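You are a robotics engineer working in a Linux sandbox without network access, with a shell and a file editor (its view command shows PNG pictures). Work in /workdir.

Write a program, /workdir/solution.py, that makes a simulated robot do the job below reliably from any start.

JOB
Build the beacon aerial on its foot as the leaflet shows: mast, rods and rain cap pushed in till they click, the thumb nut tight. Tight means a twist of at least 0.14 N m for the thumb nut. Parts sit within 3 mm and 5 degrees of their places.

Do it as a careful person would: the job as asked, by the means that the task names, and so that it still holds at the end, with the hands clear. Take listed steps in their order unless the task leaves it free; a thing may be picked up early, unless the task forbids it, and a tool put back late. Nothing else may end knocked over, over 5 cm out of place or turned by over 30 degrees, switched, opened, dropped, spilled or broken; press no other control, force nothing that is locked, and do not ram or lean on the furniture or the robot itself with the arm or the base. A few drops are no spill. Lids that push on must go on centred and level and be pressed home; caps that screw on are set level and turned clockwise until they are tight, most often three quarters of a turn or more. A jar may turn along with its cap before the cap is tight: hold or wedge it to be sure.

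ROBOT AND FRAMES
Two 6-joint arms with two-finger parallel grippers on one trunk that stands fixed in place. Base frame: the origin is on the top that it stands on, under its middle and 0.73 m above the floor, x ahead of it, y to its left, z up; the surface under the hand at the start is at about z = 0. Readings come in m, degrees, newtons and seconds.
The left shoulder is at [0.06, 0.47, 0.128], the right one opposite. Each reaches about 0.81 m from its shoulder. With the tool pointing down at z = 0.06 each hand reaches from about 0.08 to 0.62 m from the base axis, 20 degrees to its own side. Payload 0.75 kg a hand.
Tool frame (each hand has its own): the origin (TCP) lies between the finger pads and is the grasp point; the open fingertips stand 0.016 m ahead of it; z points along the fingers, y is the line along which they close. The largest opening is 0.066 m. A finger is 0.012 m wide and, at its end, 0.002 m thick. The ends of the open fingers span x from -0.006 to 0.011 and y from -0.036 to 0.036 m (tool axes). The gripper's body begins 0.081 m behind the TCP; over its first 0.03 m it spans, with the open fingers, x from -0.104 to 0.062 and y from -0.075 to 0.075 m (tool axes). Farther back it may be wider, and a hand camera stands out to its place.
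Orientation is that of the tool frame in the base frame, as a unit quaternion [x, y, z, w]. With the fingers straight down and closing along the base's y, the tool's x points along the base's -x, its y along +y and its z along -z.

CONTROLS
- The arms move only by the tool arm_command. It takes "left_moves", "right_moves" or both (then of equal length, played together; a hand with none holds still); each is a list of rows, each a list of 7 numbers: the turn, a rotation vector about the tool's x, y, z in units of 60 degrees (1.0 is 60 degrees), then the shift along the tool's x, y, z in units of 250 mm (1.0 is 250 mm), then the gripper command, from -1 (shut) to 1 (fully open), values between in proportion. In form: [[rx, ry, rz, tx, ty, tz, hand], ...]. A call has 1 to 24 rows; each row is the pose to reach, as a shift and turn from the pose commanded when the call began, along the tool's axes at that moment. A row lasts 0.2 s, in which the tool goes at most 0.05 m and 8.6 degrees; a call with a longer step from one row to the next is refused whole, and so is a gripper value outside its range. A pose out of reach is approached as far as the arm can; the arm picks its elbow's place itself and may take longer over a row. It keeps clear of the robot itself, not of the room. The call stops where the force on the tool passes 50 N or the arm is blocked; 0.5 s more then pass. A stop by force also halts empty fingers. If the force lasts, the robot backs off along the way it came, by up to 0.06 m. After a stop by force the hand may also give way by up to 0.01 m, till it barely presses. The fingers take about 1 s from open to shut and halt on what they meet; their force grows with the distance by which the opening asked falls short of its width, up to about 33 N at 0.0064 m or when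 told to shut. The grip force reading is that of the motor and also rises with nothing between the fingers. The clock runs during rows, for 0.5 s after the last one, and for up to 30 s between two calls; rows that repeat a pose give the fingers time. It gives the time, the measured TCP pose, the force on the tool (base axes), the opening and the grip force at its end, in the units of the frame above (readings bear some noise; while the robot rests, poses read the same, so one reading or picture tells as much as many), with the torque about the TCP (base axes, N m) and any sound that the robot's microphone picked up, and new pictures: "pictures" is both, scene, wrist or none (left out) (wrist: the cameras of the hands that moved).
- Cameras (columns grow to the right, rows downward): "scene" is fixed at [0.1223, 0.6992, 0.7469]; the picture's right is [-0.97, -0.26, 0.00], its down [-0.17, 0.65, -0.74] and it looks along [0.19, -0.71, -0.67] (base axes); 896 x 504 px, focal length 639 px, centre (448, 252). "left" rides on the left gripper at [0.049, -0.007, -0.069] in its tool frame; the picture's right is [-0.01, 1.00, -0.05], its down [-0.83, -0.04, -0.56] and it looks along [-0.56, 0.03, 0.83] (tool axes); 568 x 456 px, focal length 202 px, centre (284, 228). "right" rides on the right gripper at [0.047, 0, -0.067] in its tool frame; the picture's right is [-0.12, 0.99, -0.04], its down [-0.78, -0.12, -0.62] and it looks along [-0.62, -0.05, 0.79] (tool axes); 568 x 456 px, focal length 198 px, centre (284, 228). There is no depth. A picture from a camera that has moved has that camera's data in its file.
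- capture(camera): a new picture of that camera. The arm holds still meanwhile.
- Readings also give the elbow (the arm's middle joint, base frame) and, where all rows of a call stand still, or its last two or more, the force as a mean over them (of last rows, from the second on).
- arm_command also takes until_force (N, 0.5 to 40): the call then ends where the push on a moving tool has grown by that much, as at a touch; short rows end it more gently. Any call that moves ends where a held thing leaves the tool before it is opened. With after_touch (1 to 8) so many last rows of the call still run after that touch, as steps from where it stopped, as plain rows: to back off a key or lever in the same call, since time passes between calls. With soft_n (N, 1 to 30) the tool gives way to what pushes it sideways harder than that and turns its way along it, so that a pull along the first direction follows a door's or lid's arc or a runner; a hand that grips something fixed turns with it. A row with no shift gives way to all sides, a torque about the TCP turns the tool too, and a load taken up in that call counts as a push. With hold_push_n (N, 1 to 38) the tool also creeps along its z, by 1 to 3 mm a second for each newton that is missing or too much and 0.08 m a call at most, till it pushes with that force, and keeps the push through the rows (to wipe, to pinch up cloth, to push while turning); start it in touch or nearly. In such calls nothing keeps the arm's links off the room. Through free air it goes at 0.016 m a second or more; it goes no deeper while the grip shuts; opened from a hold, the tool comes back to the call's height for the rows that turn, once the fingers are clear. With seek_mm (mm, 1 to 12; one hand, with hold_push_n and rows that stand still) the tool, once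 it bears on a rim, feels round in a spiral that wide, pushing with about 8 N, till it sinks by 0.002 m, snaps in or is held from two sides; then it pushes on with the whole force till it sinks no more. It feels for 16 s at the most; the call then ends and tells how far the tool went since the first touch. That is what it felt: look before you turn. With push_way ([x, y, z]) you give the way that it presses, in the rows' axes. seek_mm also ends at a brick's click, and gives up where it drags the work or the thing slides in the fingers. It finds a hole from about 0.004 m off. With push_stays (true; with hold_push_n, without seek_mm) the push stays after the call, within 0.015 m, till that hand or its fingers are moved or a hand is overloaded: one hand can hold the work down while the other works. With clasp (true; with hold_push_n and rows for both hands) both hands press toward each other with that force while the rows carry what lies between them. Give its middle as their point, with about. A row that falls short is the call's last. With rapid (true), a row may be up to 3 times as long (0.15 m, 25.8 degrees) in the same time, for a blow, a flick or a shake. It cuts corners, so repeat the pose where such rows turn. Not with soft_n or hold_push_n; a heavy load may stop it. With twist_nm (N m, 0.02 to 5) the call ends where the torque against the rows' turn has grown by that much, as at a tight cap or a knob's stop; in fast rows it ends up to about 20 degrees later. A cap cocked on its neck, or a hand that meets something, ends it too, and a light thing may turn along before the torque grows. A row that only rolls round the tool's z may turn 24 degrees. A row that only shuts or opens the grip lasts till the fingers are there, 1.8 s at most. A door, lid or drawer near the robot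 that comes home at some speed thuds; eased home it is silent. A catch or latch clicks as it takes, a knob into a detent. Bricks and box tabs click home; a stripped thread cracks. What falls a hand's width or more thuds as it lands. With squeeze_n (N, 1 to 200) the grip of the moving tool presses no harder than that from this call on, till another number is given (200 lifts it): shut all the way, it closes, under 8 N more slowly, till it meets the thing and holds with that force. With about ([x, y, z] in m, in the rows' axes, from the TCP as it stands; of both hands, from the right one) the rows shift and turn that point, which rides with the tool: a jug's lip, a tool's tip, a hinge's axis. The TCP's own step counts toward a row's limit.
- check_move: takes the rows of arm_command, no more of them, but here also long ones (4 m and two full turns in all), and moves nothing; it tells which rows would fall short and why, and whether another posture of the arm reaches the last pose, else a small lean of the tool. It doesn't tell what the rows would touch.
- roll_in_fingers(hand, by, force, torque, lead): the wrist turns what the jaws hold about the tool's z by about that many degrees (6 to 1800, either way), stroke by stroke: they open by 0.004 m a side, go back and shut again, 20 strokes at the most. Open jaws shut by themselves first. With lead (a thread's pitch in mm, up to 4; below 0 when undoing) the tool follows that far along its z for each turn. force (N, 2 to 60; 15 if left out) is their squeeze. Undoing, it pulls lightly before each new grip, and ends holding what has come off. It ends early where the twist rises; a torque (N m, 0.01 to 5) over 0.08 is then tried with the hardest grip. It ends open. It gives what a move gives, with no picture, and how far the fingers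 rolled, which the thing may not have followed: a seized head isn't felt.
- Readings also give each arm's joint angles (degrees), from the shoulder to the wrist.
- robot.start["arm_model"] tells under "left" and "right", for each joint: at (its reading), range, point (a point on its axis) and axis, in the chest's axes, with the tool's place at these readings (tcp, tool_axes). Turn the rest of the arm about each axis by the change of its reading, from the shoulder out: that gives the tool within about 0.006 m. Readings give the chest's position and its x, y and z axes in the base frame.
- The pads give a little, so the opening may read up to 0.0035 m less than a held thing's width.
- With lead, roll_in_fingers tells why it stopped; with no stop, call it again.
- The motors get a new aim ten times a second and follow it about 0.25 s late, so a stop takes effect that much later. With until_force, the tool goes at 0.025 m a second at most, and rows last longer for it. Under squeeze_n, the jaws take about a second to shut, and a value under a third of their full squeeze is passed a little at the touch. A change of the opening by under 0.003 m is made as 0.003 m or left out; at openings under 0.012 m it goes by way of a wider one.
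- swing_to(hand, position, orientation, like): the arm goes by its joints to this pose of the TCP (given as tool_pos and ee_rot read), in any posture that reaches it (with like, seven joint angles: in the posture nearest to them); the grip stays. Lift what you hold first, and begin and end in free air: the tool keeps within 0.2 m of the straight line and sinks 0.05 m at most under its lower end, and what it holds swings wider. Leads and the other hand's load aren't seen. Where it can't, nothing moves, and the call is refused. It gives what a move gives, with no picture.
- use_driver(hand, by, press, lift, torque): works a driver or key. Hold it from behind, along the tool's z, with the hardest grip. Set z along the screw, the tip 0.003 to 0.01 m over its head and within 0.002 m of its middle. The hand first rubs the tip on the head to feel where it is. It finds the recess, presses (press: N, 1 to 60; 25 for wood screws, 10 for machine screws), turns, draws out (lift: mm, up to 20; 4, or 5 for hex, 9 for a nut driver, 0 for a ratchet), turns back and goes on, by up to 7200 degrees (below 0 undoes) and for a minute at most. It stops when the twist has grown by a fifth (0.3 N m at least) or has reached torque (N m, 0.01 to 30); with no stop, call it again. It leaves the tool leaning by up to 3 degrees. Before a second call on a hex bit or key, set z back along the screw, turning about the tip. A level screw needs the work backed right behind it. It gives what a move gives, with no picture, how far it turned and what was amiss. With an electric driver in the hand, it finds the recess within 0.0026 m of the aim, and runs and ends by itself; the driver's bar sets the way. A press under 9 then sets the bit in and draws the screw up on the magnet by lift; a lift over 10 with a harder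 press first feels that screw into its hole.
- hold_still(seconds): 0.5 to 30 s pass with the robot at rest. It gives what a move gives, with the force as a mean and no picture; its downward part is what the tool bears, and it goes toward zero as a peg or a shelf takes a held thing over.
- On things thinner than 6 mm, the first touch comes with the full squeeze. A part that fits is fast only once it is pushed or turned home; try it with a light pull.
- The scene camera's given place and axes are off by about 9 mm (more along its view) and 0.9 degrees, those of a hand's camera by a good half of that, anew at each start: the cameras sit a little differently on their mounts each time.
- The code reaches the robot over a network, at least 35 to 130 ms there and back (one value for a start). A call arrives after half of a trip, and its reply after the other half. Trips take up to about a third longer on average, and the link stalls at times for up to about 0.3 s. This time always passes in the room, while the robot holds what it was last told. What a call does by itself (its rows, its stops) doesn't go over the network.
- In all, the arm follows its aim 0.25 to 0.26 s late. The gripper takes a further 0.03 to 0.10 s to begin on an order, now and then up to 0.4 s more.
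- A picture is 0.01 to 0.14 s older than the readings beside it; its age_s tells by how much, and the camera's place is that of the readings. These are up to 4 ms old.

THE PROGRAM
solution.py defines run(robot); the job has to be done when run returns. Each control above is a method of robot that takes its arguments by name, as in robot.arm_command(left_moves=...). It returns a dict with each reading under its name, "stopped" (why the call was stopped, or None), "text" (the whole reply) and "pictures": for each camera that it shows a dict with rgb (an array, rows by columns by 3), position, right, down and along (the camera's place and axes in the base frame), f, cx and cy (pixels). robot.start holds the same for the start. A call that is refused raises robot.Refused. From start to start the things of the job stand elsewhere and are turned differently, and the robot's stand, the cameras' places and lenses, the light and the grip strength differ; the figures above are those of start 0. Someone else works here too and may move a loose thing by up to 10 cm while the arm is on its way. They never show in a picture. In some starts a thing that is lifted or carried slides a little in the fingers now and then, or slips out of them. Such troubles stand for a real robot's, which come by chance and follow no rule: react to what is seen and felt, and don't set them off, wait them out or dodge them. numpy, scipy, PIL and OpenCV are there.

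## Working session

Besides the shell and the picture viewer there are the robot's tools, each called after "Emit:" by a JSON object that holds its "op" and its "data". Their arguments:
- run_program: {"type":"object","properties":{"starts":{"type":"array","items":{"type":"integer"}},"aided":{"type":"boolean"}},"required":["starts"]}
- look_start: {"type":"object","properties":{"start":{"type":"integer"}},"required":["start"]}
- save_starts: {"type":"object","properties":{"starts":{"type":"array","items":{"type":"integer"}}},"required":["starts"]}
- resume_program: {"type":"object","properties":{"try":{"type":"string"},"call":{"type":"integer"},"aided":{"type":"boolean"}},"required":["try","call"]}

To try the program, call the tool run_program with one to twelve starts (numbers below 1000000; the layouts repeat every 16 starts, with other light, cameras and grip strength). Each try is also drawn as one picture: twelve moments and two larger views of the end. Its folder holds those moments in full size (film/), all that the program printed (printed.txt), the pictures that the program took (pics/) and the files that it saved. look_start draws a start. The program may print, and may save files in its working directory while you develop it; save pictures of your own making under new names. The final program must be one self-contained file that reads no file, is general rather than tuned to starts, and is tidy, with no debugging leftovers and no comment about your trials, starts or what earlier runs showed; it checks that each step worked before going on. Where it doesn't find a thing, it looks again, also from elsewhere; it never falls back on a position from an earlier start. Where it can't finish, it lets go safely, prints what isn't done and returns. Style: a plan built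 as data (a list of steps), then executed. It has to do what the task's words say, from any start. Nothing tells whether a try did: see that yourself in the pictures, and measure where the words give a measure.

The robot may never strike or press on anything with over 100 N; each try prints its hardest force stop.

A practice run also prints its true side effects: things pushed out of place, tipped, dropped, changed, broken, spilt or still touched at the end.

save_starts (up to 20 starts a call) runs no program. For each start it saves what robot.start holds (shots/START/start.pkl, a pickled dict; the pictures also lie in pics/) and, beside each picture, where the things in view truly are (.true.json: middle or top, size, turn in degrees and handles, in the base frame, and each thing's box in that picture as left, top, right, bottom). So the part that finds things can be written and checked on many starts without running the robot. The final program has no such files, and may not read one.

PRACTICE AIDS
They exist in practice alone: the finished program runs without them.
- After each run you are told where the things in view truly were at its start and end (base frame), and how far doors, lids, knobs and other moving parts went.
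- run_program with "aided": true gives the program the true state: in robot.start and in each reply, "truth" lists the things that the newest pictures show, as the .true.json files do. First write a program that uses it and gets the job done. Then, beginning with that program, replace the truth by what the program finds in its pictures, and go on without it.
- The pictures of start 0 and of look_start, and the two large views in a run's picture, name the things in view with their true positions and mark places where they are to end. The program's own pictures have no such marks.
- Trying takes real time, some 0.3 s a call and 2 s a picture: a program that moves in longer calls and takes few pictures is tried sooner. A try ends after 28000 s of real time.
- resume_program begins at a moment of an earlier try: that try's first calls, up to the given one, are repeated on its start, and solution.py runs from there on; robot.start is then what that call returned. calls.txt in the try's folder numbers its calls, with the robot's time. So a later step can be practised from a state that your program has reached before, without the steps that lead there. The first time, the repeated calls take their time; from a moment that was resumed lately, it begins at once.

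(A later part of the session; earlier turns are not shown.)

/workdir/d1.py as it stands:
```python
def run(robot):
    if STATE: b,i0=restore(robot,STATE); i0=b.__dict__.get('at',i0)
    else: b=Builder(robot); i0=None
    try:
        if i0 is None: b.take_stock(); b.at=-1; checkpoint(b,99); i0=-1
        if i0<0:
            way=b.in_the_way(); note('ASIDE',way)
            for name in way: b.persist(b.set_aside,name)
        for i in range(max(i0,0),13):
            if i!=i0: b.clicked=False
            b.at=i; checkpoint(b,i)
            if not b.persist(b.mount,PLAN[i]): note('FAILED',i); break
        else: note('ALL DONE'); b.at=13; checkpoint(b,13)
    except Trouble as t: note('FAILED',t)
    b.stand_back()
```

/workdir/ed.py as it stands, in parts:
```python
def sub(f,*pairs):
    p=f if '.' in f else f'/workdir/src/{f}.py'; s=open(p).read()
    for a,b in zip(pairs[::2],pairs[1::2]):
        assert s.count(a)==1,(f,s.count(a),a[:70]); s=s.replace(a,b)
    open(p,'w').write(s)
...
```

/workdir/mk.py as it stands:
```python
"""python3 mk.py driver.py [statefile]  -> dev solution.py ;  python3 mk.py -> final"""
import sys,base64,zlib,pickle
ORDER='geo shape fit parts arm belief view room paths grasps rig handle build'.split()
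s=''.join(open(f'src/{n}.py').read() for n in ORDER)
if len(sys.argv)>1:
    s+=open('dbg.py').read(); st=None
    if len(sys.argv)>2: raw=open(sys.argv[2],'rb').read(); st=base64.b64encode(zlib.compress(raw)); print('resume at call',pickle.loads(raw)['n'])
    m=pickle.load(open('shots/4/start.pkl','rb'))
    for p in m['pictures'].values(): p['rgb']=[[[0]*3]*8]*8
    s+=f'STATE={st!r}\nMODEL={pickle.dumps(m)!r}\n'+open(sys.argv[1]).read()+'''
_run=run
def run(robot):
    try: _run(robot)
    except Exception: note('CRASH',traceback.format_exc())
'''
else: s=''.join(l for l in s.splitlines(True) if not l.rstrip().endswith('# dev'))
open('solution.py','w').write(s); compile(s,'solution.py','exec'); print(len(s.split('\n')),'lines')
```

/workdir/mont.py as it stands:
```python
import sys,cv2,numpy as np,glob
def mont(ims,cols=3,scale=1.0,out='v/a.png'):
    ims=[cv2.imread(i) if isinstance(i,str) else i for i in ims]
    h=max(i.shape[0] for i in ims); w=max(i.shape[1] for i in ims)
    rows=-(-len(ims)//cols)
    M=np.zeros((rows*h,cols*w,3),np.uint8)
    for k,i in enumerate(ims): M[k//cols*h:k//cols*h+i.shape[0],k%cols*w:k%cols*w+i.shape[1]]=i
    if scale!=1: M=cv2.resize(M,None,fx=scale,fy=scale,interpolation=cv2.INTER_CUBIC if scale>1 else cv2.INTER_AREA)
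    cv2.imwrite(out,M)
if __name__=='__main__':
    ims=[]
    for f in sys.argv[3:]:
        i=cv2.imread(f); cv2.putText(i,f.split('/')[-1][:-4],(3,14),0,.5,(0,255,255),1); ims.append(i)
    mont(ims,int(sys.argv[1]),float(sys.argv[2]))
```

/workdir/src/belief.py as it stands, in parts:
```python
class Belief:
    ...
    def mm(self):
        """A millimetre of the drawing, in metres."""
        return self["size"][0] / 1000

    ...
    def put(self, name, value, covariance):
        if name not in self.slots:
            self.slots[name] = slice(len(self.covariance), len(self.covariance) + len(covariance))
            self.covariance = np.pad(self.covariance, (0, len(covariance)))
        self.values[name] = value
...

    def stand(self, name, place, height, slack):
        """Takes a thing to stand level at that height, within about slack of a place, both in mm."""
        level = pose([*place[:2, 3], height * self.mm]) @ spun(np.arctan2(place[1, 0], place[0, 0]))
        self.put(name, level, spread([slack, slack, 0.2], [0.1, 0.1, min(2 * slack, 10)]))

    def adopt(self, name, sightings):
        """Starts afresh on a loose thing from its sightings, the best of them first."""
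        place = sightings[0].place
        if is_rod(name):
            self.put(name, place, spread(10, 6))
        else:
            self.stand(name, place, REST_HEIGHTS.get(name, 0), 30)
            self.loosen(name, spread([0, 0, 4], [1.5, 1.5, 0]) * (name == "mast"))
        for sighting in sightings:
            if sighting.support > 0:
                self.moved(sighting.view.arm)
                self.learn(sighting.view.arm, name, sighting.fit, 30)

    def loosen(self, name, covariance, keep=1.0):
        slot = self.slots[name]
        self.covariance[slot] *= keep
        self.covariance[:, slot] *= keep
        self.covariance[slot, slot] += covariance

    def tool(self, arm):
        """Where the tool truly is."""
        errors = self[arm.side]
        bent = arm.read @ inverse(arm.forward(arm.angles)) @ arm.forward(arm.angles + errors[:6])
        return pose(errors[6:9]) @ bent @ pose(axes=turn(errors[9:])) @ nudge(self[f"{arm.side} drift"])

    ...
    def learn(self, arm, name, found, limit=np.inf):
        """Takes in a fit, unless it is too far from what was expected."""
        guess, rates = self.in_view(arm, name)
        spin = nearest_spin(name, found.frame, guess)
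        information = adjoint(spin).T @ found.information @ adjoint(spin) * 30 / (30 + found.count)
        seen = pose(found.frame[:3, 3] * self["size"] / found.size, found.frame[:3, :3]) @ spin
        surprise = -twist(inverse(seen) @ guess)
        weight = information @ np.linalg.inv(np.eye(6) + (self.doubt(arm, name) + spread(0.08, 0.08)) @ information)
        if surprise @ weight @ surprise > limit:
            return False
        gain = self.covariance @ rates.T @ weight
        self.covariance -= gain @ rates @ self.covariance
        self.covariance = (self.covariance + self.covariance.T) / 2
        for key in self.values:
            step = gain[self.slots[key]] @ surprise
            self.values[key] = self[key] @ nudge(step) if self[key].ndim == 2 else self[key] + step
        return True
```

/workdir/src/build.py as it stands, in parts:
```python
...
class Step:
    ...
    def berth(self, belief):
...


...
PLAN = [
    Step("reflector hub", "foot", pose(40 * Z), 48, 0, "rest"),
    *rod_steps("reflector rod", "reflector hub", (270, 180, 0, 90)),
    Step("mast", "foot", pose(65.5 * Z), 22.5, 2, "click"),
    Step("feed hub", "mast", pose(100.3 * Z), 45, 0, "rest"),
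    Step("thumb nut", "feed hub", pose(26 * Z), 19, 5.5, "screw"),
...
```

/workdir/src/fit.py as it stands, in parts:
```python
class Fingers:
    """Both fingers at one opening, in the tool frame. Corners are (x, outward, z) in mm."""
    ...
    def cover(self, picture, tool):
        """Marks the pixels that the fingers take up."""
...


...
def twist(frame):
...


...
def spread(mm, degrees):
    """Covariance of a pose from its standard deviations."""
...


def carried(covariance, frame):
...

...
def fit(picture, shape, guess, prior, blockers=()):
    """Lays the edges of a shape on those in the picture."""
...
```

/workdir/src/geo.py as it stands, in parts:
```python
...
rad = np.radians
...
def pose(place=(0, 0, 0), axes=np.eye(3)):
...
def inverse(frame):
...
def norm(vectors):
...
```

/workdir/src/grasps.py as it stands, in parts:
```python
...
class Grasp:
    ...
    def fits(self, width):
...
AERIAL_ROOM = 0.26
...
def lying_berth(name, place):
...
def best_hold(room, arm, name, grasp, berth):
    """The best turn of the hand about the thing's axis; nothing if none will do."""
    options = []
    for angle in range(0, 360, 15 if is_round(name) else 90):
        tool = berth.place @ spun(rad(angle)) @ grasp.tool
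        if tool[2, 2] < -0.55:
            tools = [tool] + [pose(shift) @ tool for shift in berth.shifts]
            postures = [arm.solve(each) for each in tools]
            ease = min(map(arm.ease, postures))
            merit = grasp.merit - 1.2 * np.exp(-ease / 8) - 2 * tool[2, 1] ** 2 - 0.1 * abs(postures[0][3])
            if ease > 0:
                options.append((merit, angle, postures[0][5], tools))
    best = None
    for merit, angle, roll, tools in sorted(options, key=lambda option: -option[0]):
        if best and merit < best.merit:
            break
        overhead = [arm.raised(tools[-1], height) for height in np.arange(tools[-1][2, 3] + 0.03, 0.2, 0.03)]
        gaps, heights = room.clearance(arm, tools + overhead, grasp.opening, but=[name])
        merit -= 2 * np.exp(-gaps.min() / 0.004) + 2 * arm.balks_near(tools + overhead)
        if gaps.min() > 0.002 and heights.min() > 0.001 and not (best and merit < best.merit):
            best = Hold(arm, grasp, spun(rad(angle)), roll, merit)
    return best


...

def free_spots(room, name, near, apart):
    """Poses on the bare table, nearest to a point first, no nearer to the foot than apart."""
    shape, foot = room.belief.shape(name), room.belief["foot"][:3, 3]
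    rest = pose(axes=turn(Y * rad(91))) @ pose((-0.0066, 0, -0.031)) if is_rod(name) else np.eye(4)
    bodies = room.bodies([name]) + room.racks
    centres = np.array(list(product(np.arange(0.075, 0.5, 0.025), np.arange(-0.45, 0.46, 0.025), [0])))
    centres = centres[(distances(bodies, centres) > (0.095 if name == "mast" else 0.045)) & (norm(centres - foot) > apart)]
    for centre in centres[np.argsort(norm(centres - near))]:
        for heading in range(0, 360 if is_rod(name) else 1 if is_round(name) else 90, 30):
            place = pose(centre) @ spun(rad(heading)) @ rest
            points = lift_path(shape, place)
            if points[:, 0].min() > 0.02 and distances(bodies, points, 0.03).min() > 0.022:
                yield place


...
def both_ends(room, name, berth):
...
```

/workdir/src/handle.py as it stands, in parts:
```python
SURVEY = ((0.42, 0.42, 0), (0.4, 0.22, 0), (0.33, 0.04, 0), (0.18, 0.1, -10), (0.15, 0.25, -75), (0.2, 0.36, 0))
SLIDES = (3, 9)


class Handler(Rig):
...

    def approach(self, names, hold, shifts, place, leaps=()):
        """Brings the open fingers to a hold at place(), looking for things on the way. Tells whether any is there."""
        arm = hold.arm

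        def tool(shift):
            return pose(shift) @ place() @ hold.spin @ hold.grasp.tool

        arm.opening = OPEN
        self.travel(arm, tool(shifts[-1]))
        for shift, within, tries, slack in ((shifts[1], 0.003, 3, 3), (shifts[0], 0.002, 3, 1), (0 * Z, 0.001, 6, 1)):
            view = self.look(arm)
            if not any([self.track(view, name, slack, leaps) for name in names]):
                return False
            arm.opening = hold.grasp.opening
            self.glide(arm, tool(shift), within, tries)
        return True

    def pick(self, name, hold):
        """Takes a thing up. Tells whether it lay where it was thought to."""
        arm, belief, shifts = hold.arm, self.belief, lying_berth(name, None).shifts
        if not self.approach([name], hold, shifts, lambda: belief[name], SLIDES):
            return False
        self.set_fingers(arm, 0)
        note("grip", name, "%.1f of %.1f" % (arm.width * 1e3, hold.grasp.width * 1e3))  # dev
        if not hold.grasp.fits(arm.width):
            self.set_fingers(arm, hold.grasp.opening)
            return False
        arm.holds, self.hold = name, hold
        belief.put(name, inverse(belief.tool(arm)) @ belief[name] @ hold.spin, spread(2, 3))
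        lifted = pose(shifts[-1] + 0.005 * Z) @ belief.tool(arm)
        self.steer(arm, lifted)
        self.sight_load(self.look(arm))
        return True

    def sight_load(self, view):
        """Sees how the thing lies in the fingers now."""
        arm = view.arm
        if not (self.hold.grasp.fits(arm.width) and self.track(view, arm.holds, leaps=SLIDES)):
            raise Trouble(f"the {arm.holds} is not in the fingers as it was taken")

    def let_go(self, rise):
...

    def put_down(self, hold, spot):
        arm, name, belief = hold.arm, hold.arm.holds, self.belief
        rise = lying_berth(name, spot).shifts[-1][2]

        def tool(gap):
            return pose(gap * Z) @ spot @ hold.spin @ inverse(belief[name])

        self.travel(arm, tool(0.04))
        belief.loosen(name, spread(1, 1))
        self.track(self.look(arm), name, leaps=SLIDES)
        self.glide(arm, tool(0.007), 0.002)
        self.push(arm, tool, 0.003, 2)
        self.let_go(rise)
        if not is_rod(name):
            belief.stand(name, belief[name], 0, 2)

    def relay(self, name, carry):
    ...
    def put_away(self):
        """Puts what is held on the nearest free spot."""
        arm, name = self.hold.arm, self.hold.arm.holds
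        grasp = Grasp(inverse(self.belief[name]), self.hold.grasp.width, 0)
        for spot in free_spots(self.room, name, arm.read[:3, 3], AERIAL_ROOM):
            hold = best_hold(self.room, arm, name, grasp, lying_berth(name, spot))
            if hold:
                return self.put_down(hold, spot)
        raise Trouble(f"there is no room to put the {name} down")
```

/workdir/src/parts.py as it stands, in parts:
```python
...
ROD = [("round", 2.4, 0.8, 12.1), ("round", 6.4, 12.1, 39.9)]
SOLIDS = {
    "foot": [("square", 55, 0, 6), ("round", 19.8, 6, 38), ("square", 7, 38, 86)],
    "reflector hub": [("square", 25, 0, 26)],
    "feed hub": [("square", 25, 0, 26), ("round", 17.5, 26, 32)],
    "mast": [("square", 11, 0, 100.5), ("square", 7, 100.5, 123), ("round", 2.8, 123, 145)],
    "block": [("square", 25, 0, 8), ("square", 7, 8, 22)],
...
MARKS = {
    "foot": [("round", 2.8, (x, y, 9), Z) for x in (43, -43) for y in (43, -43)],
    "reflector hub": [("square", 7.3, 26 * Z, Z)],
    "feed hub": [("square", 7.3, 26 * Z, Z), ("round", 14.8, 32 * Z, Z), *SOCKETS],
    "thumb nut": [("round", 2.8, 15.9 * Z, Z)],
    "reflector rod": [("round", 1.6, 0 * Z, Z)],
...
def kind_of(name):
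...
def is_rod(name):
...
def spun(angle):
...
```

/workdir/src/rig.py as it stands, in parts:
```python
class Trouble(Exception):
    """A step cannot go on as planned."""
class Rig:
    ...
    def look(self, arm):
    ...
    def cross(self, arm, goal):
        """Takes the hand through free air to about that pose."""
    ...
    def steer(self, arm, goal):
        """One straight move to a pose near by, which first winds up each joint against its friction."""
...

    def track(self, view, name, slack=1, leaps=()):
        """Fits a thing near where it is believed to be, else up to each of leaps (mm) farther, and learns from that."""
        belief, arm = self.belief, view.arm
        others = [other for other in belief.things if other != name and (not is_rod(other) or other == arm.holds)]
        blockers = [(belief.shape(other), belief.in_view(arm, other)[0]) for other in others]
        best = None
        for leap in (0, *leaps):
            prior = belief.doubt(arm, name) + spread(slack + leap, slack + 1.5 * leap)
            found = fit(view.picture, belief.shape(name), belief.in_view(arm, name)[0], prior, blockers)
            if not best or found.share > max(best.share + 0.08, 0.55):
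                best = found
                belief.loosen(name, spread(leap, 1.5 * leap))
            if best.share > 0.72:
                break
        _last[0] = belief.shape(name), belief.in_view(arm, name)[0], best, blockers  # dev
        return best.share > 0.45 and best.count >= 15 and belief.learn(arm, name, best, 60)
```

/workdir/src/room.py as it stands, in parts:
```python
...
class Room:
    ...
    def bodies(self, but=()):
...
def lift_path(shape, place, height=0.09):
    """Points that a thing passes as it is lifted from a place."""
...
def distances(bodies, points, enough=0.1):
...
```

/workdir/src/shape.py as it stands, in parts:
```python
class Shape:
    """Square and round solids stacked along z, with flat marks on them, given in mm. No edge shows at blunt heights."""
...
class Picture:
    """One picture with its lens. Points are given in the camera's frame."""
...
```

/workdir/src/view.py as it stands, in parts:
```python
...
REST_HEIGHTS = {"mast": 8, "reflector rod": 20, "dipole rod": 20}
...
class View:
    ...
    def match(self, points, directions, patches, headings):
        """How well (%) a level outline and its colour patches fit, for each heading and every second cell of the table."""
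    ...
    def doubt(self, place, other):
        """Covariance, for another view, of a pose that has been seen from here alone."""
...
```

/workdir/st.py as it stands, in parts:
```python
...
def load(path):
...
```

```bash
cd /workdir && grep -v "inch\|push gap" runs/030_start24/log.txt | awk -F'[][ ]' '$2>=690 && $2<=790' | cut -c1-150; rm -f v/a.png; python3 mont.py 2 0.7 runs/030_start24/o0703.jpg runs/030_start24/o0773.jpg
```

```text
[690 1063s]   track dipole rod 2 ok 0.81/83 [-0.  -0.3  0.4] [ 0.2 -0.2 -0. ] s 0.957
[692 1065s]   track dipole rod 2 ok 0.87/116 [-0.4  0.3  0.2] [ 0.2 -0.1 -0. ] s 0.956
[694 1067s]   track dipole rod 2 ok 0.83/139 [-0.9 -0.1 -0.1] [0.1 0.2 0. ] s 0.956
[696 1070s] grip dipole rod 2 11.2 of 12.2
[698 1073s]   track dipole rod 2 ok 0.46/67 [4.3 2.  0.5] [5.4 1.7 0. ] s 0.956
[701 1081s]   track dipole rod 2 ok 0.48/69 [ 1.  -1.2 -1.5] [-3.1 -0.3  0. ] s 0.956
[701 1081s]   track feed hub ok 0.79/179 [ 0.  -0.6  0.3] [-0.2  0.9  0.1] s 0.956
[703 1083s]   track dipole rod 2 NO 0.43/60 [ 0.5 -0.3  0. ] [-0.2 -0.5 -0. ] s 0.956
[703 1083s] TROUBLE the dipole rod 2 is not in the fingers as it was taken
[703 1083s] CHECKPOINT 903
[708 1092s]   track dipole rod 2 ok 0.59/64 [ 5.9 -0.6  4.5] [-0.8 -9.5  0. ] s 0.956
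[714 1101s] PLAN dipole rod 2 left -1.1 None
[718 1116s]   track dipole rod 2 ok 0.82/81 [ 4.1  0.3 -0.7] [-2.2 -0.1 -0. ] s 0.956
[720 1118s]   track dipole rod 2 ok 0.86/115 [2.6 0.  0.1] [ 0.1 -1.1 -0. ] s 0.956
[722 1120s]   track dipole rod 2 ok 0.87/142 [ 2.1 -0.1 -0.1] [-0.  -0.9 -0. ] s 0.956
[724 1123s] grip dipole rod 2 11.2 of 12.2
[726 1126s]   track dipole rod 2 ok 0.73/109 [ 2.2  1.  -0.2] [0.3 0.9 0. ] s 0.956
[729 1136s]   track dipole rod 2 ok 0.74/112 [ 0.5 -0.1  0.2] [-0.2 -0.8  0. ] s 0.956
[729 1136s]   track feed hub ok 0.81/128 [ 0.5 -0.7  0.3] [-0.2  0.6  0. ] s 0.956
[732 1140s]   track dipole rod 2 ok 0.84/125 [ 0.6 -0.1  0. ] [-0.1 -1.5  0. ] s 0.956
[732 1140s]   track feed hub ok 0.83/105 [-0.3 -0.2 -0.6] [-0.1 -0.   0.2] s 0.956
[736 1144s]   track dipole rod 2 ok 0.86/130 [ 0. -0.  0.] [-0.1 -0.2 -0. ] s 0.956
[736 1144s]   track feed hub ok 0.81/142 [ 0.   0.  -0.1] [ 0.1  0.2 -0.1] s 0.956
[754 1163s] TEXT ['heard: snap']
[755 1164s] TRY dipole rod 2 (0, 0) gap -1.3 True
[756 1165s]   track dipole rod 2 ok 0.98/84 [ 0.4 -0.1  0.1] [-0.2 -0.1 -0. ] s 0.956
[756 1165s]   track feed hub ok 0.86/160 [-0.3 -0.6  0.1] [0.1 0.5 0.1] s 0.956
[756 1165s] SEATED dipole rod 2 [ 1.2  0.6 -0.2] [ 0.1 -0.3  0. ]
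[759 1169s]   track dipole rod 2 ok 0.88/71 [ 1.6  0.3 -0.3] [0.  1.1 0. ] s 0.956
[759 1169s]   track feed hub ok 0.81/171 [0.9 0.3 1.2] [-0.2 -1.6 -0. ] s 0.956
[759 1169s] RESULT dipole rod 2 [0.5 0.4 0.3] [-0.   1.4 -0. ]
[759 1169s] CHECKPOINT 10
[759 1169s] PLAN dipole rod 3 right -0.7 None
[763 1180s]   track dipole rod 3 ok 0.75/78 [ 0.5 -0.3 -0.2] [ 0.4  1.2 -0. ] s 0.957
[765 1183s]   track dipole rod 3 ok 0.85/115 [-0.4  0.3  0.1] [ 0.1 -0.8 -0. ] s 0.956
[767 1185s]   track dipole rod 3 ok 0.85/144 [-1.2  0.1 -0.2] [0.1 0.1 0. ] s 0.956
[771 1190s] grip dipole rod 3 11.2 of 12.2
[773 1193s]   track dipole rod 3 NO 0.43/62 [ 4.8  1.7 -0.4] [ 5.6 -0.3  0. ] s 0.956
[773 1193s] TROUBLE the dipole rod 3 is not in the fingers as it was taken
[773 1193s] CHECKPOINT 973
[775 1196s] TROUBLE there is no room to put the dipole rod 3 down
[775 1196s] CHECKPOINT 975
[777 1206s] TROUBLE there is no room to put the dipole rod 3 down
[777 1206s] CHECKPOINT 977
[779 1216s] TROUBLE there is no room to put the dipole rod 3 down
[779 1216s] CHECKPOINT 979
[781 1226s] TROUBLE there is no room to put the dipole rod 3 down
[781 1226s] CHECKPOINT 981
[783 1237s] TROUBLE there is no room to put the dipole rod 3 down
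[783 1237s] CHECKPOINT 983
[783 1237s] FAILED 10
[785 1247s] TROUBLE there is no room to put the dipole rod 3 down
[785 1247s] CHECKPOINT 985
[787 1257s] TROUBLE there is no room to put the dipole rod 3 down
[787 1257s] CHECKPOINT 987
[789 1267s] TROUBLE there is no room to put the dipole rod 3 down
[789 1267s] CHECKPOINT 989
```

View /workdir/v/a.png

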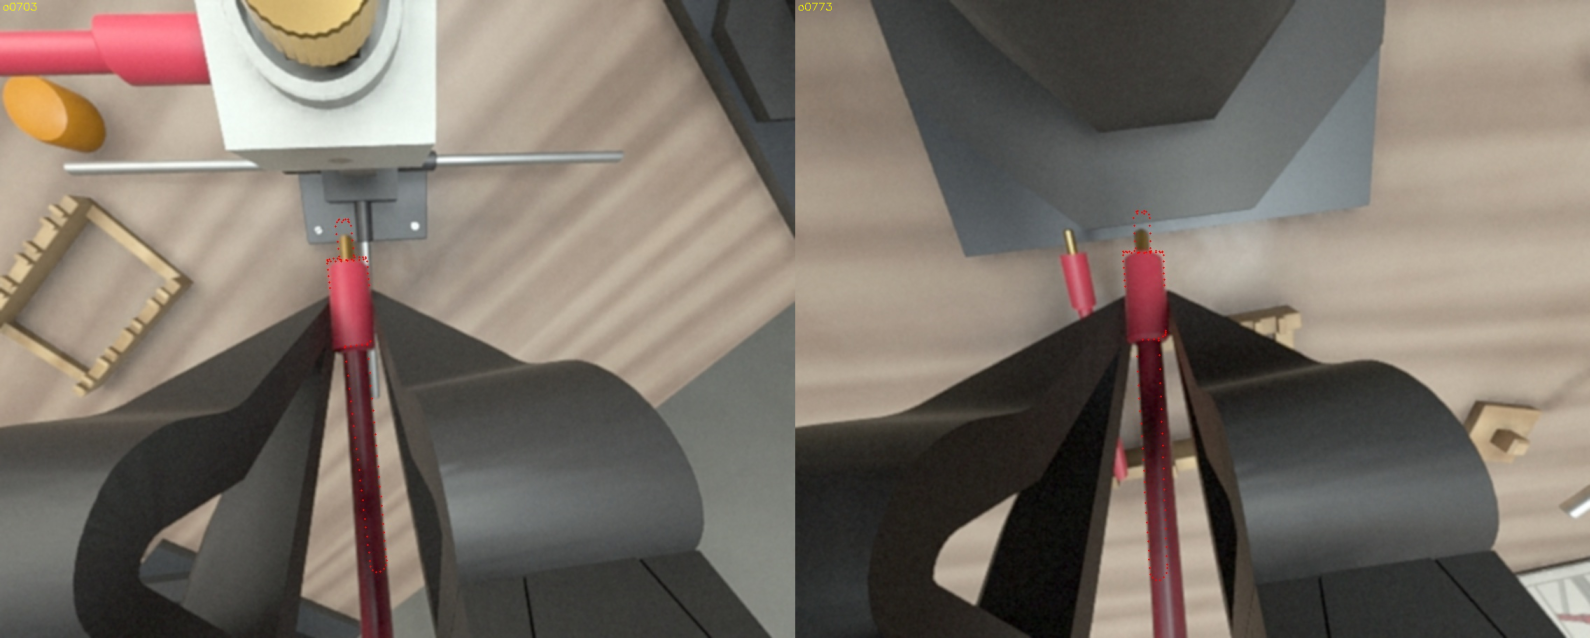

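```bash
cd /workdir && grep -v "inch\|push gap" runs/030_start24/log.txt | grep -A6 "PLAN dipole rod [12]" | cut -c1-150 | head -40; rm -f v/a.png; python3 mont.py 2 0.6 runs/030_start24/o0694.jpg runs/030_start24/o0698.jpg runs/030_start24/o0767.jpg runs/030_start24/o0708.jpg
```

```text
[604 959s] PLAN dipole rod 1 right -1.0 None
[606 964s]   track dipole rod 1 ok 0.85/93 [ 0.1 -1.   0.3] [-0.1 -0.4 -0. ] s 0.957
[608 967s]   track dipole rod 1 ok 0.80/109 [-0.5 -0.2  0. ] [-0.1  0.   0. ] s 0.957
[610 969s]   track dipole rod 1 ok 0.84/138 [-0.7  0.1  0.1] [-0.1 -0.1  0. ] s 0.956
[613 973s] grip dipole rod 1 10.9 of 12.2
[615 976s]   track dipole rod 1 ok 0.80/117 [1.  0.2 0.2] [ 0.2 -0.5 -0. ] s 0.956
[617 981s]   track dipole rod 1 ok 0.79/116 [0.3 0.  0.2] [ 0.  -0.1 -0. ] s 0.956
--
[688 1058s] PLAN dipole rod 2 right -0.8 None
[690 1063s]   track dipole rod 2 ok 0.81/83 [-0.  -0.3  0.4] [ 0.2 -0.2 -0. ] s 0.957
[692 1065s]   track dipole rod 2 ok 0.87/116 [-0.4  0.3  0.2] [ 0.2 -0.1 -0. ] s 0.956
[694 1067s]   track dipole rod 2 ok 0.83/139 [-0.9 -0.1 -0.1] [0.1 0.2 0. ] s 0.956
[696 1070s] grip dipole rod 2 11.2 of 12.2
[698 1073s]   track dipole rod 2 ok 0.46/67 [4.3 2.  0.5] [5.4 1.7 0. ] s 0.956
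[701 1081s]   track dipole rod 2 ok 0.48/69 [ 1.  -1.2 -1.5] [-3.1 -0.3  0. ] s 0.956
--
[714 1101s] PLAN dipole rod 2 left -1.1 None
[718 1116s]   track dipole rod 2 ok 0.82/81 [ 4.1  0.3 -0.7] [-2.2 -0.1 -0. ] s 0.956
[720 1118s]   track dipole rod 2 ok 0.86/115 [2.6 0.  0.1] [ 0.1 -1.1 -0. ] s 0.956
[722 1120s]   track dipole rod 2 ok 0.87/142 [ 2.1 -0.1 -0.1] [-0.  -0.9 -0. ] s 0.956
[724 1123s] grip dipole rod 2 11.2 of 12.2
[726 1126s]   track dipole rod 2 ok 0.73/109 [ 2.2  1.  -0.2] [0.3 0.9 0. ] s 0.956
[729 1136s]   track dipole rod 2 ok 0.74/112 [ 0.5 -0.1  0.2] [-0.2 -0.8  0. ] s 0.956
```

View /workdir/v/a.png

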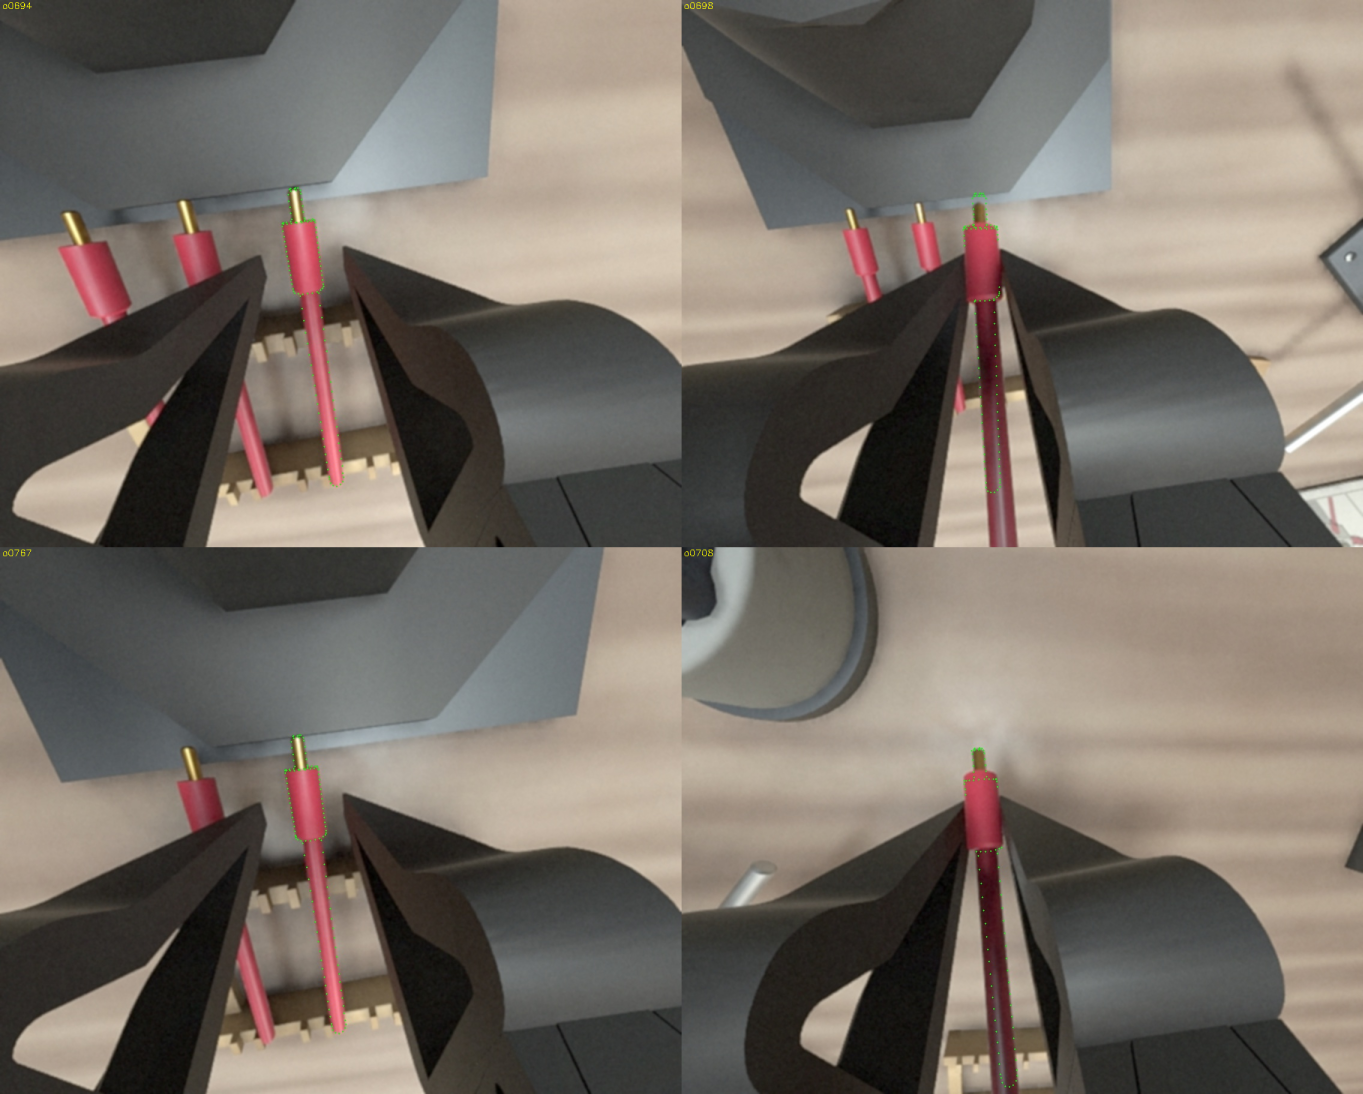

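```bash
cd /workdir && cat > an54.py <<'EOF'
import re,glob,numpy as np
for f in sorted(glob.glob('runs/0[2-9]*/log.txt')):
    held=None; out=[]; n=0
    for l in open(f):
        m=re.match(r'\[(\d+) \d+s\] grip (.*) [\d.]+ of',l)
        if m: held=m[2]; k=0; n+=1
        if re.search(r'\] (inch|SEATED|PLAN|CHECK)',l): held=None
        m=re.match(r'\[(\d+) \d+s\]   track (.*) (ok|NO) ([\d.]+)/\d+ \[(.*?)\] \[(.*?)\]',l)
        if m and m[2]==held:
            a,b=(np.array(m[i].split(),float) for i in (5,6))
            if np.linalg.norm(a)>(2.5 if k else 4.5) or np.linalg.norm(b)>(3.5 if k else 6): out.append('%s %s#%d %s %s %s'%(m[1],held,k,m[4],a,b))
            k+=1
    if n: print(f[5:-8],n,*out,sep=' | ')
EOF
python3 an54.py | cut -c1-420
cat > an55.py <<'EOF'
exec(open('st.py').read())
for f in ('0698','0701','0703','0708','0773'):
    r=pickle.load(open('runs/030_start24/v%s.pkl'%f,'rb')); n=r['holds']; d=r['fits'][n]
    p=Picture(r['data']); Fingers(r['width']).cover(p,inverse(r['mount'])); sh=Shape(SOLIDS[kind_of(n)],MARKS[kind_of(n)],d['size'])
    held=r['mount']@d['guess']
    for lab,pr in (('9',spread(10,14.5)),('piv',spread(1,1)+carried(spread([4,1,4],[2,18,2]),inverse(held)@pose(.01*Z)))):
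        g=fit(p,sh,d['guess'],pr); t=twist(inverse(d['guess'])@g.frame); print(f,lab,'%.2f/%d'%(g.share,g.count),t[:3]*1e3,np.degrees(t[3:]))
EOF
python3 an55.py
```

```text
024_start0 | 17 | 229 reflector rod 2#1 0.88 [-1.2 -0.  -0.1] [-0.1  3.9  0. ] | 337 mast#0 0.90 [-1.2  0.8 -9.7] [-0.2  0.9  0.5] | 593 dipole rod 1#0 0.82 [-0.5 -7.9  0.8] [-0.5  1.7 -0. ]
024_start4 | 15
025_start1 | 16
025_start10 | 12 | 552 reflector rod 3#0 0.74 [ 0.4 -6.8 -0.4] [-0.6 -1.7 -0. ] | 554 reflector rod 3#1 0.86 [0.1 0.1 0.2] [-0.  -3.8  0. ]
025_start3 | 16
028_start23 | 18 | 340 reflector rod 4#1 0.81 [-1.3 -0.   0.2] [-0.2  4.6 -0. ]
028_start24 | 5 | 192 reflector hub#0 0.77 [ 3.2 -8.4  2.5] [ 4.6 -0.5 -4.5]
028_start27 | 16 | 272 reflector rod 3#1 0.66 [-0.5 -0.   0.4] [ 0.1  4.4 -0. ] | 314 reflector rod 4#1 0.74 [-0.3 -0.1  0.3] [-0.1  4.  -0. ] | 409 feed hub#1 0.80 [-0.6  0.1 -6. ] [0.1 2.5 0.1] | 463 thumb nut#1 0.84 [-0.6 -0.4 -2.7] [-1.5  2.9 -0. ] | 596 dipole rod 1#1 0.85 [-1.1 -0.2 -0. ] [-0.4  3.7  0. ]
030_start10 | 15 | 283 reflector rod 3#0 0.71 [ 4.  -6.9  8.2] [-2.3 -8.7  0. ] | 801 rain cap#0 0.81 [ 1.3 -1.   4.2] [-0.4 -2.3  0. ]
030_start18 | 11
030_start22 | 10
030_start24 | 13 | 291 reflector rod 4#1 0.81 [-1.7 -0.1  0.2] [-0.1  5.1 -0. ] | 408 feed hub#1 0.87 [-0.7  0.1 -5.1] [ 0.2  2.  -0. ] | 698 dipole rod 2#0 0.46 [4.3 2.  0.5] [5.4 1.7 0. ] | 773 dipole rod 3#0 0.43 [ 4.8  1.7 -0.4] [ 5.6 -0.3  0. ]
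030_start41 | 16
030_start5 | 5
0698 9 0.48/63 [16.1  0.4  0.4] [ 4.6 -4.8 -0. ]
0698 piv 0.85/74 [16.2  0.   4.1] [ -0.3 -32.7   0.2]
0701 9 0.40/57 [ 5.7 -1.1  3.2] [ 2.4 19.4  0. ]
0701 piv 0.44/79 [-14.1   2.3  -4.5] [ 3.6 31.6 -3.1]
0703 9 0.42/62 [ 6.   0.6 -5.3] [ 1.4 11.8 -0. ]
0703 piv 0.48/57 [ 4.8 -0.6  0.9] [-0.8 -8.3  0.4]
0708 9 0.84/75 [11.5 -1.1  5.3] [ -2.5 -31.8   0. ]
0708 piv 0.82/74 [11.7 -1.1  5.3] [ -2.9 -31.6   1.5]
0773 9 0.44/49 [22.2 -0.9  1.7] [ 4.4 -8.7 -0. ]
0773 piv 0.85/71 [18.1 -0.6  4.8] [ -0.1 -33.8   0.1]
```

```bash
cd /workdir && cp -r src old/src_030 && cat ed.py && cat > e1.py <<'EOF'
from ed import *
sub('belief','''    def stand(self, name, place, height, slack):
        """Takes a thing to stand level at that height, within about slack of a place, both in mm."""
        level = pose([*place[:2, 3], height * self.mm]) @ spun(np.arctan2(place[1, 0], place[0, 0]))
        self.put(name, level, spread([slack, slack, 0.2], [0.1, 0.1, min(2 * slack, 10)]))
''','''    def rest(self, name, place, slack):
        """Takes a thing to rest on something level, within about slack (mm) of a place."""
        level = spread([slack, slack, 0.2], [0.1, 0.1, min(2 * slack, 10)])
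        self.put(name, place, carried(level, pose(axes=place[:3, :3].T)))
''','''            self.stand(name, place, REST_HEIGHTS.get(name, 0), 30)
''','''            heading = spun(np.arctan2(place[1, 0], place[0, 0]))
            self.rest(name, pose([*place[:2, 3], REST_HEIGHTS.get(name, 0) * self.mm]) @ heading, 30)
''','''                self.learn(sighting.view.arm, name, sighting.fit, 30)
''','''                self.learn(sighting.view.arm, name, sighting.fit, 30)
        if is_rod(name):
            self.ground(name)

    def ground(self, name):
        """Takes a rod whose sleeve seems all but on the table to lie on it."""
        (_, radius, *ends), (*up, height) = ROD[-1], self[name][2]
        point = min((end * self.mm * Z for end in ends), key=lambda point: point @ up)
        gap, rates = height + point @ up - radius * self.mm, np.zeros((1, len(self.covariance)))
        rates[0, self.slots[name]] = np.r_[up, np.cross(point, up)]
        if gap < 0.004:
            self.correct(rates, [-gap], 1 / (rates @ self.covariance @ rates.T + 0.0002 ** 2))
''','''            return False
        gain = self.covariance''','''            return False
        self.correct(rates, surprise, weight)
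        return True

    def correct(self, rates, surprise, weight):
        gain = self.covariance''','''else self[key] + step
        return True
''','''else self[key] + step
''')
sub('rig','''    def track(self, view, name, slack=1, leaps=()):
        """Fits a thing near where it is believed to be, else up to each of leaps (mm) farther, and learns from that."""
''','''    def track(self, view, name, slack=1, loose=False):
        """Fits a thing near where it is believed to be, and learns from that. A loose one may have slid or swivelled."""
''','''        best = None
        for leap in (0, *leaps):
            prior = belief.doubt(arm, name) + spread(slack + leap, slack + 1.5 * leap)
''','''        best, leaps = None, [spread(mm, 1.5 * mm) for mm in ((0, 4, 10) if loose else (0,))]
        if name == arm.holds:
            leaps += [carried(spread([4, 1, 4], [2, degrees, 2]), inverse(belief[name]) @ pose(0.01 * Z)) for degrees in (18, 30)]
        for leap in leaps:
            prior = belief.doubt(arm, name) + spread(slack, slack) + leap
''','belief.loosen(name, spread(leap, 1.5 * leap))','belief.loosen(name, leap)')
sub('handle','SLIDES = (3, 9)\n','','place, leaps=()):','place, loose=False):','slack, leaps) for name','slack, loose) for name',
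'lambda: belief[name], SLIDES)','lambda: belief[name], loose=True)',
'''        arm.holds, self.hold = name, hold
        belief.put(name, inverse(belief.tool(arm)) @ belief[name] @ hold.spin, spread(2, 3))
        lifted = pose(shifts[-1] + 0.005 * Z) @ belief.tool(arm)
        self.steer(arm, lifted)
''','''        aside, arm.holds, self.hold = way_out(self.room, name), name, hold
        belief.put(name, inverse(belief.tool(arm)) @ belief[name] @ hold.spin, spread(2, 3))
        for shift in [aside + 0.003 * Z] * aside.any().item() + [shifts[-1] + 0.005 * Z]:
            self.steer(arm, pose(shift) @ belief.tool(arm))
''',
'''        arm = view.arm
        if not (self.hold.grasp.fits(arm.width) and self.track(view, arm.holds, leaps=SLIDES)):
            raise Trouble(f"the {arm.holds} is not in the fingers as it was taken")
''','''        name, grasp = view.arm.holds, self.hold.grasp
        seen = grasp.fits(view.arm.width) and self.track(view, name, loose=True)
        if not seen or self.belief[name][:3, 2] @ grasp.tool[2, :3] < np.cos(rad(16)):
            raise Trouble(f"the {name} is not in the fingers as it was taken")
''',
'def put_down(self, hold, spot):\n','def put_down(self, hold, spot, above=0.0):\n        """Lowers what is held till it touches, or to about that far above the spot, and lets go."""\n',
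'return pose(gap * Z) @ spot @','return pose((above + gap) * Z) @ spot @',
'self.track(self.look(arm), name, leaps=SLIDES)','self.track(self.look(arm), name, loose=True)',
'''        if not is_rod(name):
            belief.stand(name, belief[name], 0, 2)
''','''        belief.rest(name, spot, 3)
''',
'''        for spot in free_spots(self.room, name, arm.read[:3, 3], AERIAL_ROOM):
            hold = best_hold(self.room, arm, name, grasp, lying_berth(name, spot))
            if hold:
                return self.put_down(hold, spot)
''','''        for above in (0.006, 0.02):
            for spot in free_spots(self.room, name, arm.read[:3, 3], AERIAL_ROOM):
                hold = best_hold(self.room, arm, name, grasp, lying_berth(name, pose(above * Z) @ spot))
                if hold:
                    return self.put_down(hold, spot, above)
''')
sub('build','leaps=SLIDES','loose=True')
sub('grasps','''def free_spots(''','''def way_out(room, name):
    """The level shift after which a thing can be lifted past its neighbours. A rod can only slide along its slot."""
    shape, place = room.belief.shape(name), room.belief[name]
    shifts = [length * way for way in ([place[:3, 2] * [1, 1, 0]] if is_rod(name) else [X, Y]) for length in (0, 0.02, -0.02)]
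    gaps = [distances(room.bodies([name]), lift_path(shape, pose(shift) @ place), 0.006).min() for shift in shifts]
    return shifts[0 if name == "mast" else np.argmax(gaps)]


def free_spots(''')
EOF
python3 e1.py && grep -n "SLIDES\|leaps" src/*.py; sed -n '/def distance/,/^$/p' src/shape.py
```

```text
def sub(f,*pairs):
    p=f if '.' in f else f'/workdir/src/{f}.py'; s=open(p).read()
    for a,b in zip(pairs[::2],pairs[1::2]):
        assert s.count(a)==1,(f,s.count(a),a[:70]); s=s.replace(a,b)
    open(p,'w').write(s)
def span(f,a,b,new):
    p=f if '.' in f else f'/workdir/src/{f}.py'; s=open(p).read(); i=s.index(a); j=s.index(b,i+1) if b else len(s)
    open(p,'w').write(s[:i]+new+s[j:])
src/rig.py:151:        best, leaps = None, [spread(mm, 1.5 * mm) for mm in ((0, 4, 10) if loose else (0,))]
src/rig.py:153:            leaps += [carried(spread([4, 1, 4], [2, degrees, 2]), inverse(belief[name]) @ pose(0.01 * Z)) for degrees in (18, 30)]
src/rig.py:154:        for leap in leaps:
    def distance(self, points):
        """How far the points lie outside the solids."""
        flat = {"square": np.abs(points[:, :2]).max(1), "round": norm(points[:, :2])}
        return np.min([np.maximum(flat[kind] - half, np.maximum(low - points[:, 2], points[:, 2] - high))
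                       for kind, half, low, high in self.solids], 0)
```

```bash
cd /workdir && cat > e1.py <<'EOF'
from ed import *
sub('handle','''        for shift in [aside + 0.003 * Z] * aside.any().item() + [shifts[-1] + 0.005 * Z]:
            self.steer(arm, pose(shift) @ belief.tool(arm))
''','''        if aside.any():
            self.steer(arm, pose(aside + 0.003 * Z) @ belief.tool(arm))
        self.steer(arm, pose(shifts[-1] + 0.005 * Z) @ belief.tool(arm))
''')
EOF
python3 e1.py && cat > an52.py <<'EOF'
exec(open('st.py').read())
for p,n in (('runs/030_start18/state847.pkl','dipole rod 1'),('runs/030_start22/state804.pkl','dipole rod 1'),('runs/030_start5/state495.pkl','reflector rod 1')):
    b=load(p); B,R=b.belief,b.room; st=next(s for s in PLAN if s.part==n); be=st.berth(B); B.ground(n)
    print(p,B[n][:3,3]*1e3,B[n][:3,2]*100,'foot',B['foot'][:3,3]*1e3)
    t,g=both_ends(R,n,be); print(len(t),len(g),way_out(R,n))
b=load('runs/030_start24/state0.pkl')
for n in b.belief.things: print(n,way_out(b.room,n)*1e3,end='; ')
EOF
python3 an52.py; python3 mk.py d1.py; df -h /workdir | tail -1; du -sh runs
```

```text
runs/030_start18/state847.pkl [202.3 -34.1   8.2] [-85.8 -51.2  -4.9] foot [303.  -24.4   0.2]
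6 18 [-0. -0. -0.]
runs/030_start22/state804.pkl [131.7  52.1   7.7] [ 50.8 -86.   -4. ] foot [297.4 -32.    0.2]
12 18 [ 0. -0. -0.]
runs/030_start5/state495.pkl [149.2  14.8   8.3] [ 86.2 -50.4  -5.4] foot [372.9  38.4   0.2]
14 18 [ 0. -0. -0.]
foot [0. 0. 0.]; mast [0. 0. 0.]; reflector rod 1 [ 0. -0. -0.]; reflector rod 2 [ 0. -0. -0.]; reflector rod 3 [ 0. -0.  0.]; reflector rod 4 [ 0. -0.  0.]; dipole rod 1 [20.  -0.6  0. ]; dipole rod 2 [20.  -0.6  0. ]; dipole rod 3 [20.  -0.6 -0. ]; dipole rod 4 [20.  -0.6  0. ]; reflector hub [0. 0. 0.]; feed hub [0. 0. 0.]; thumb nut [0. 0. 0.]; rain cap [0. 0. 0.]; 1814 lines
/dev/vda        252G  6.3G   75G   8% /
3.6G	runs
```

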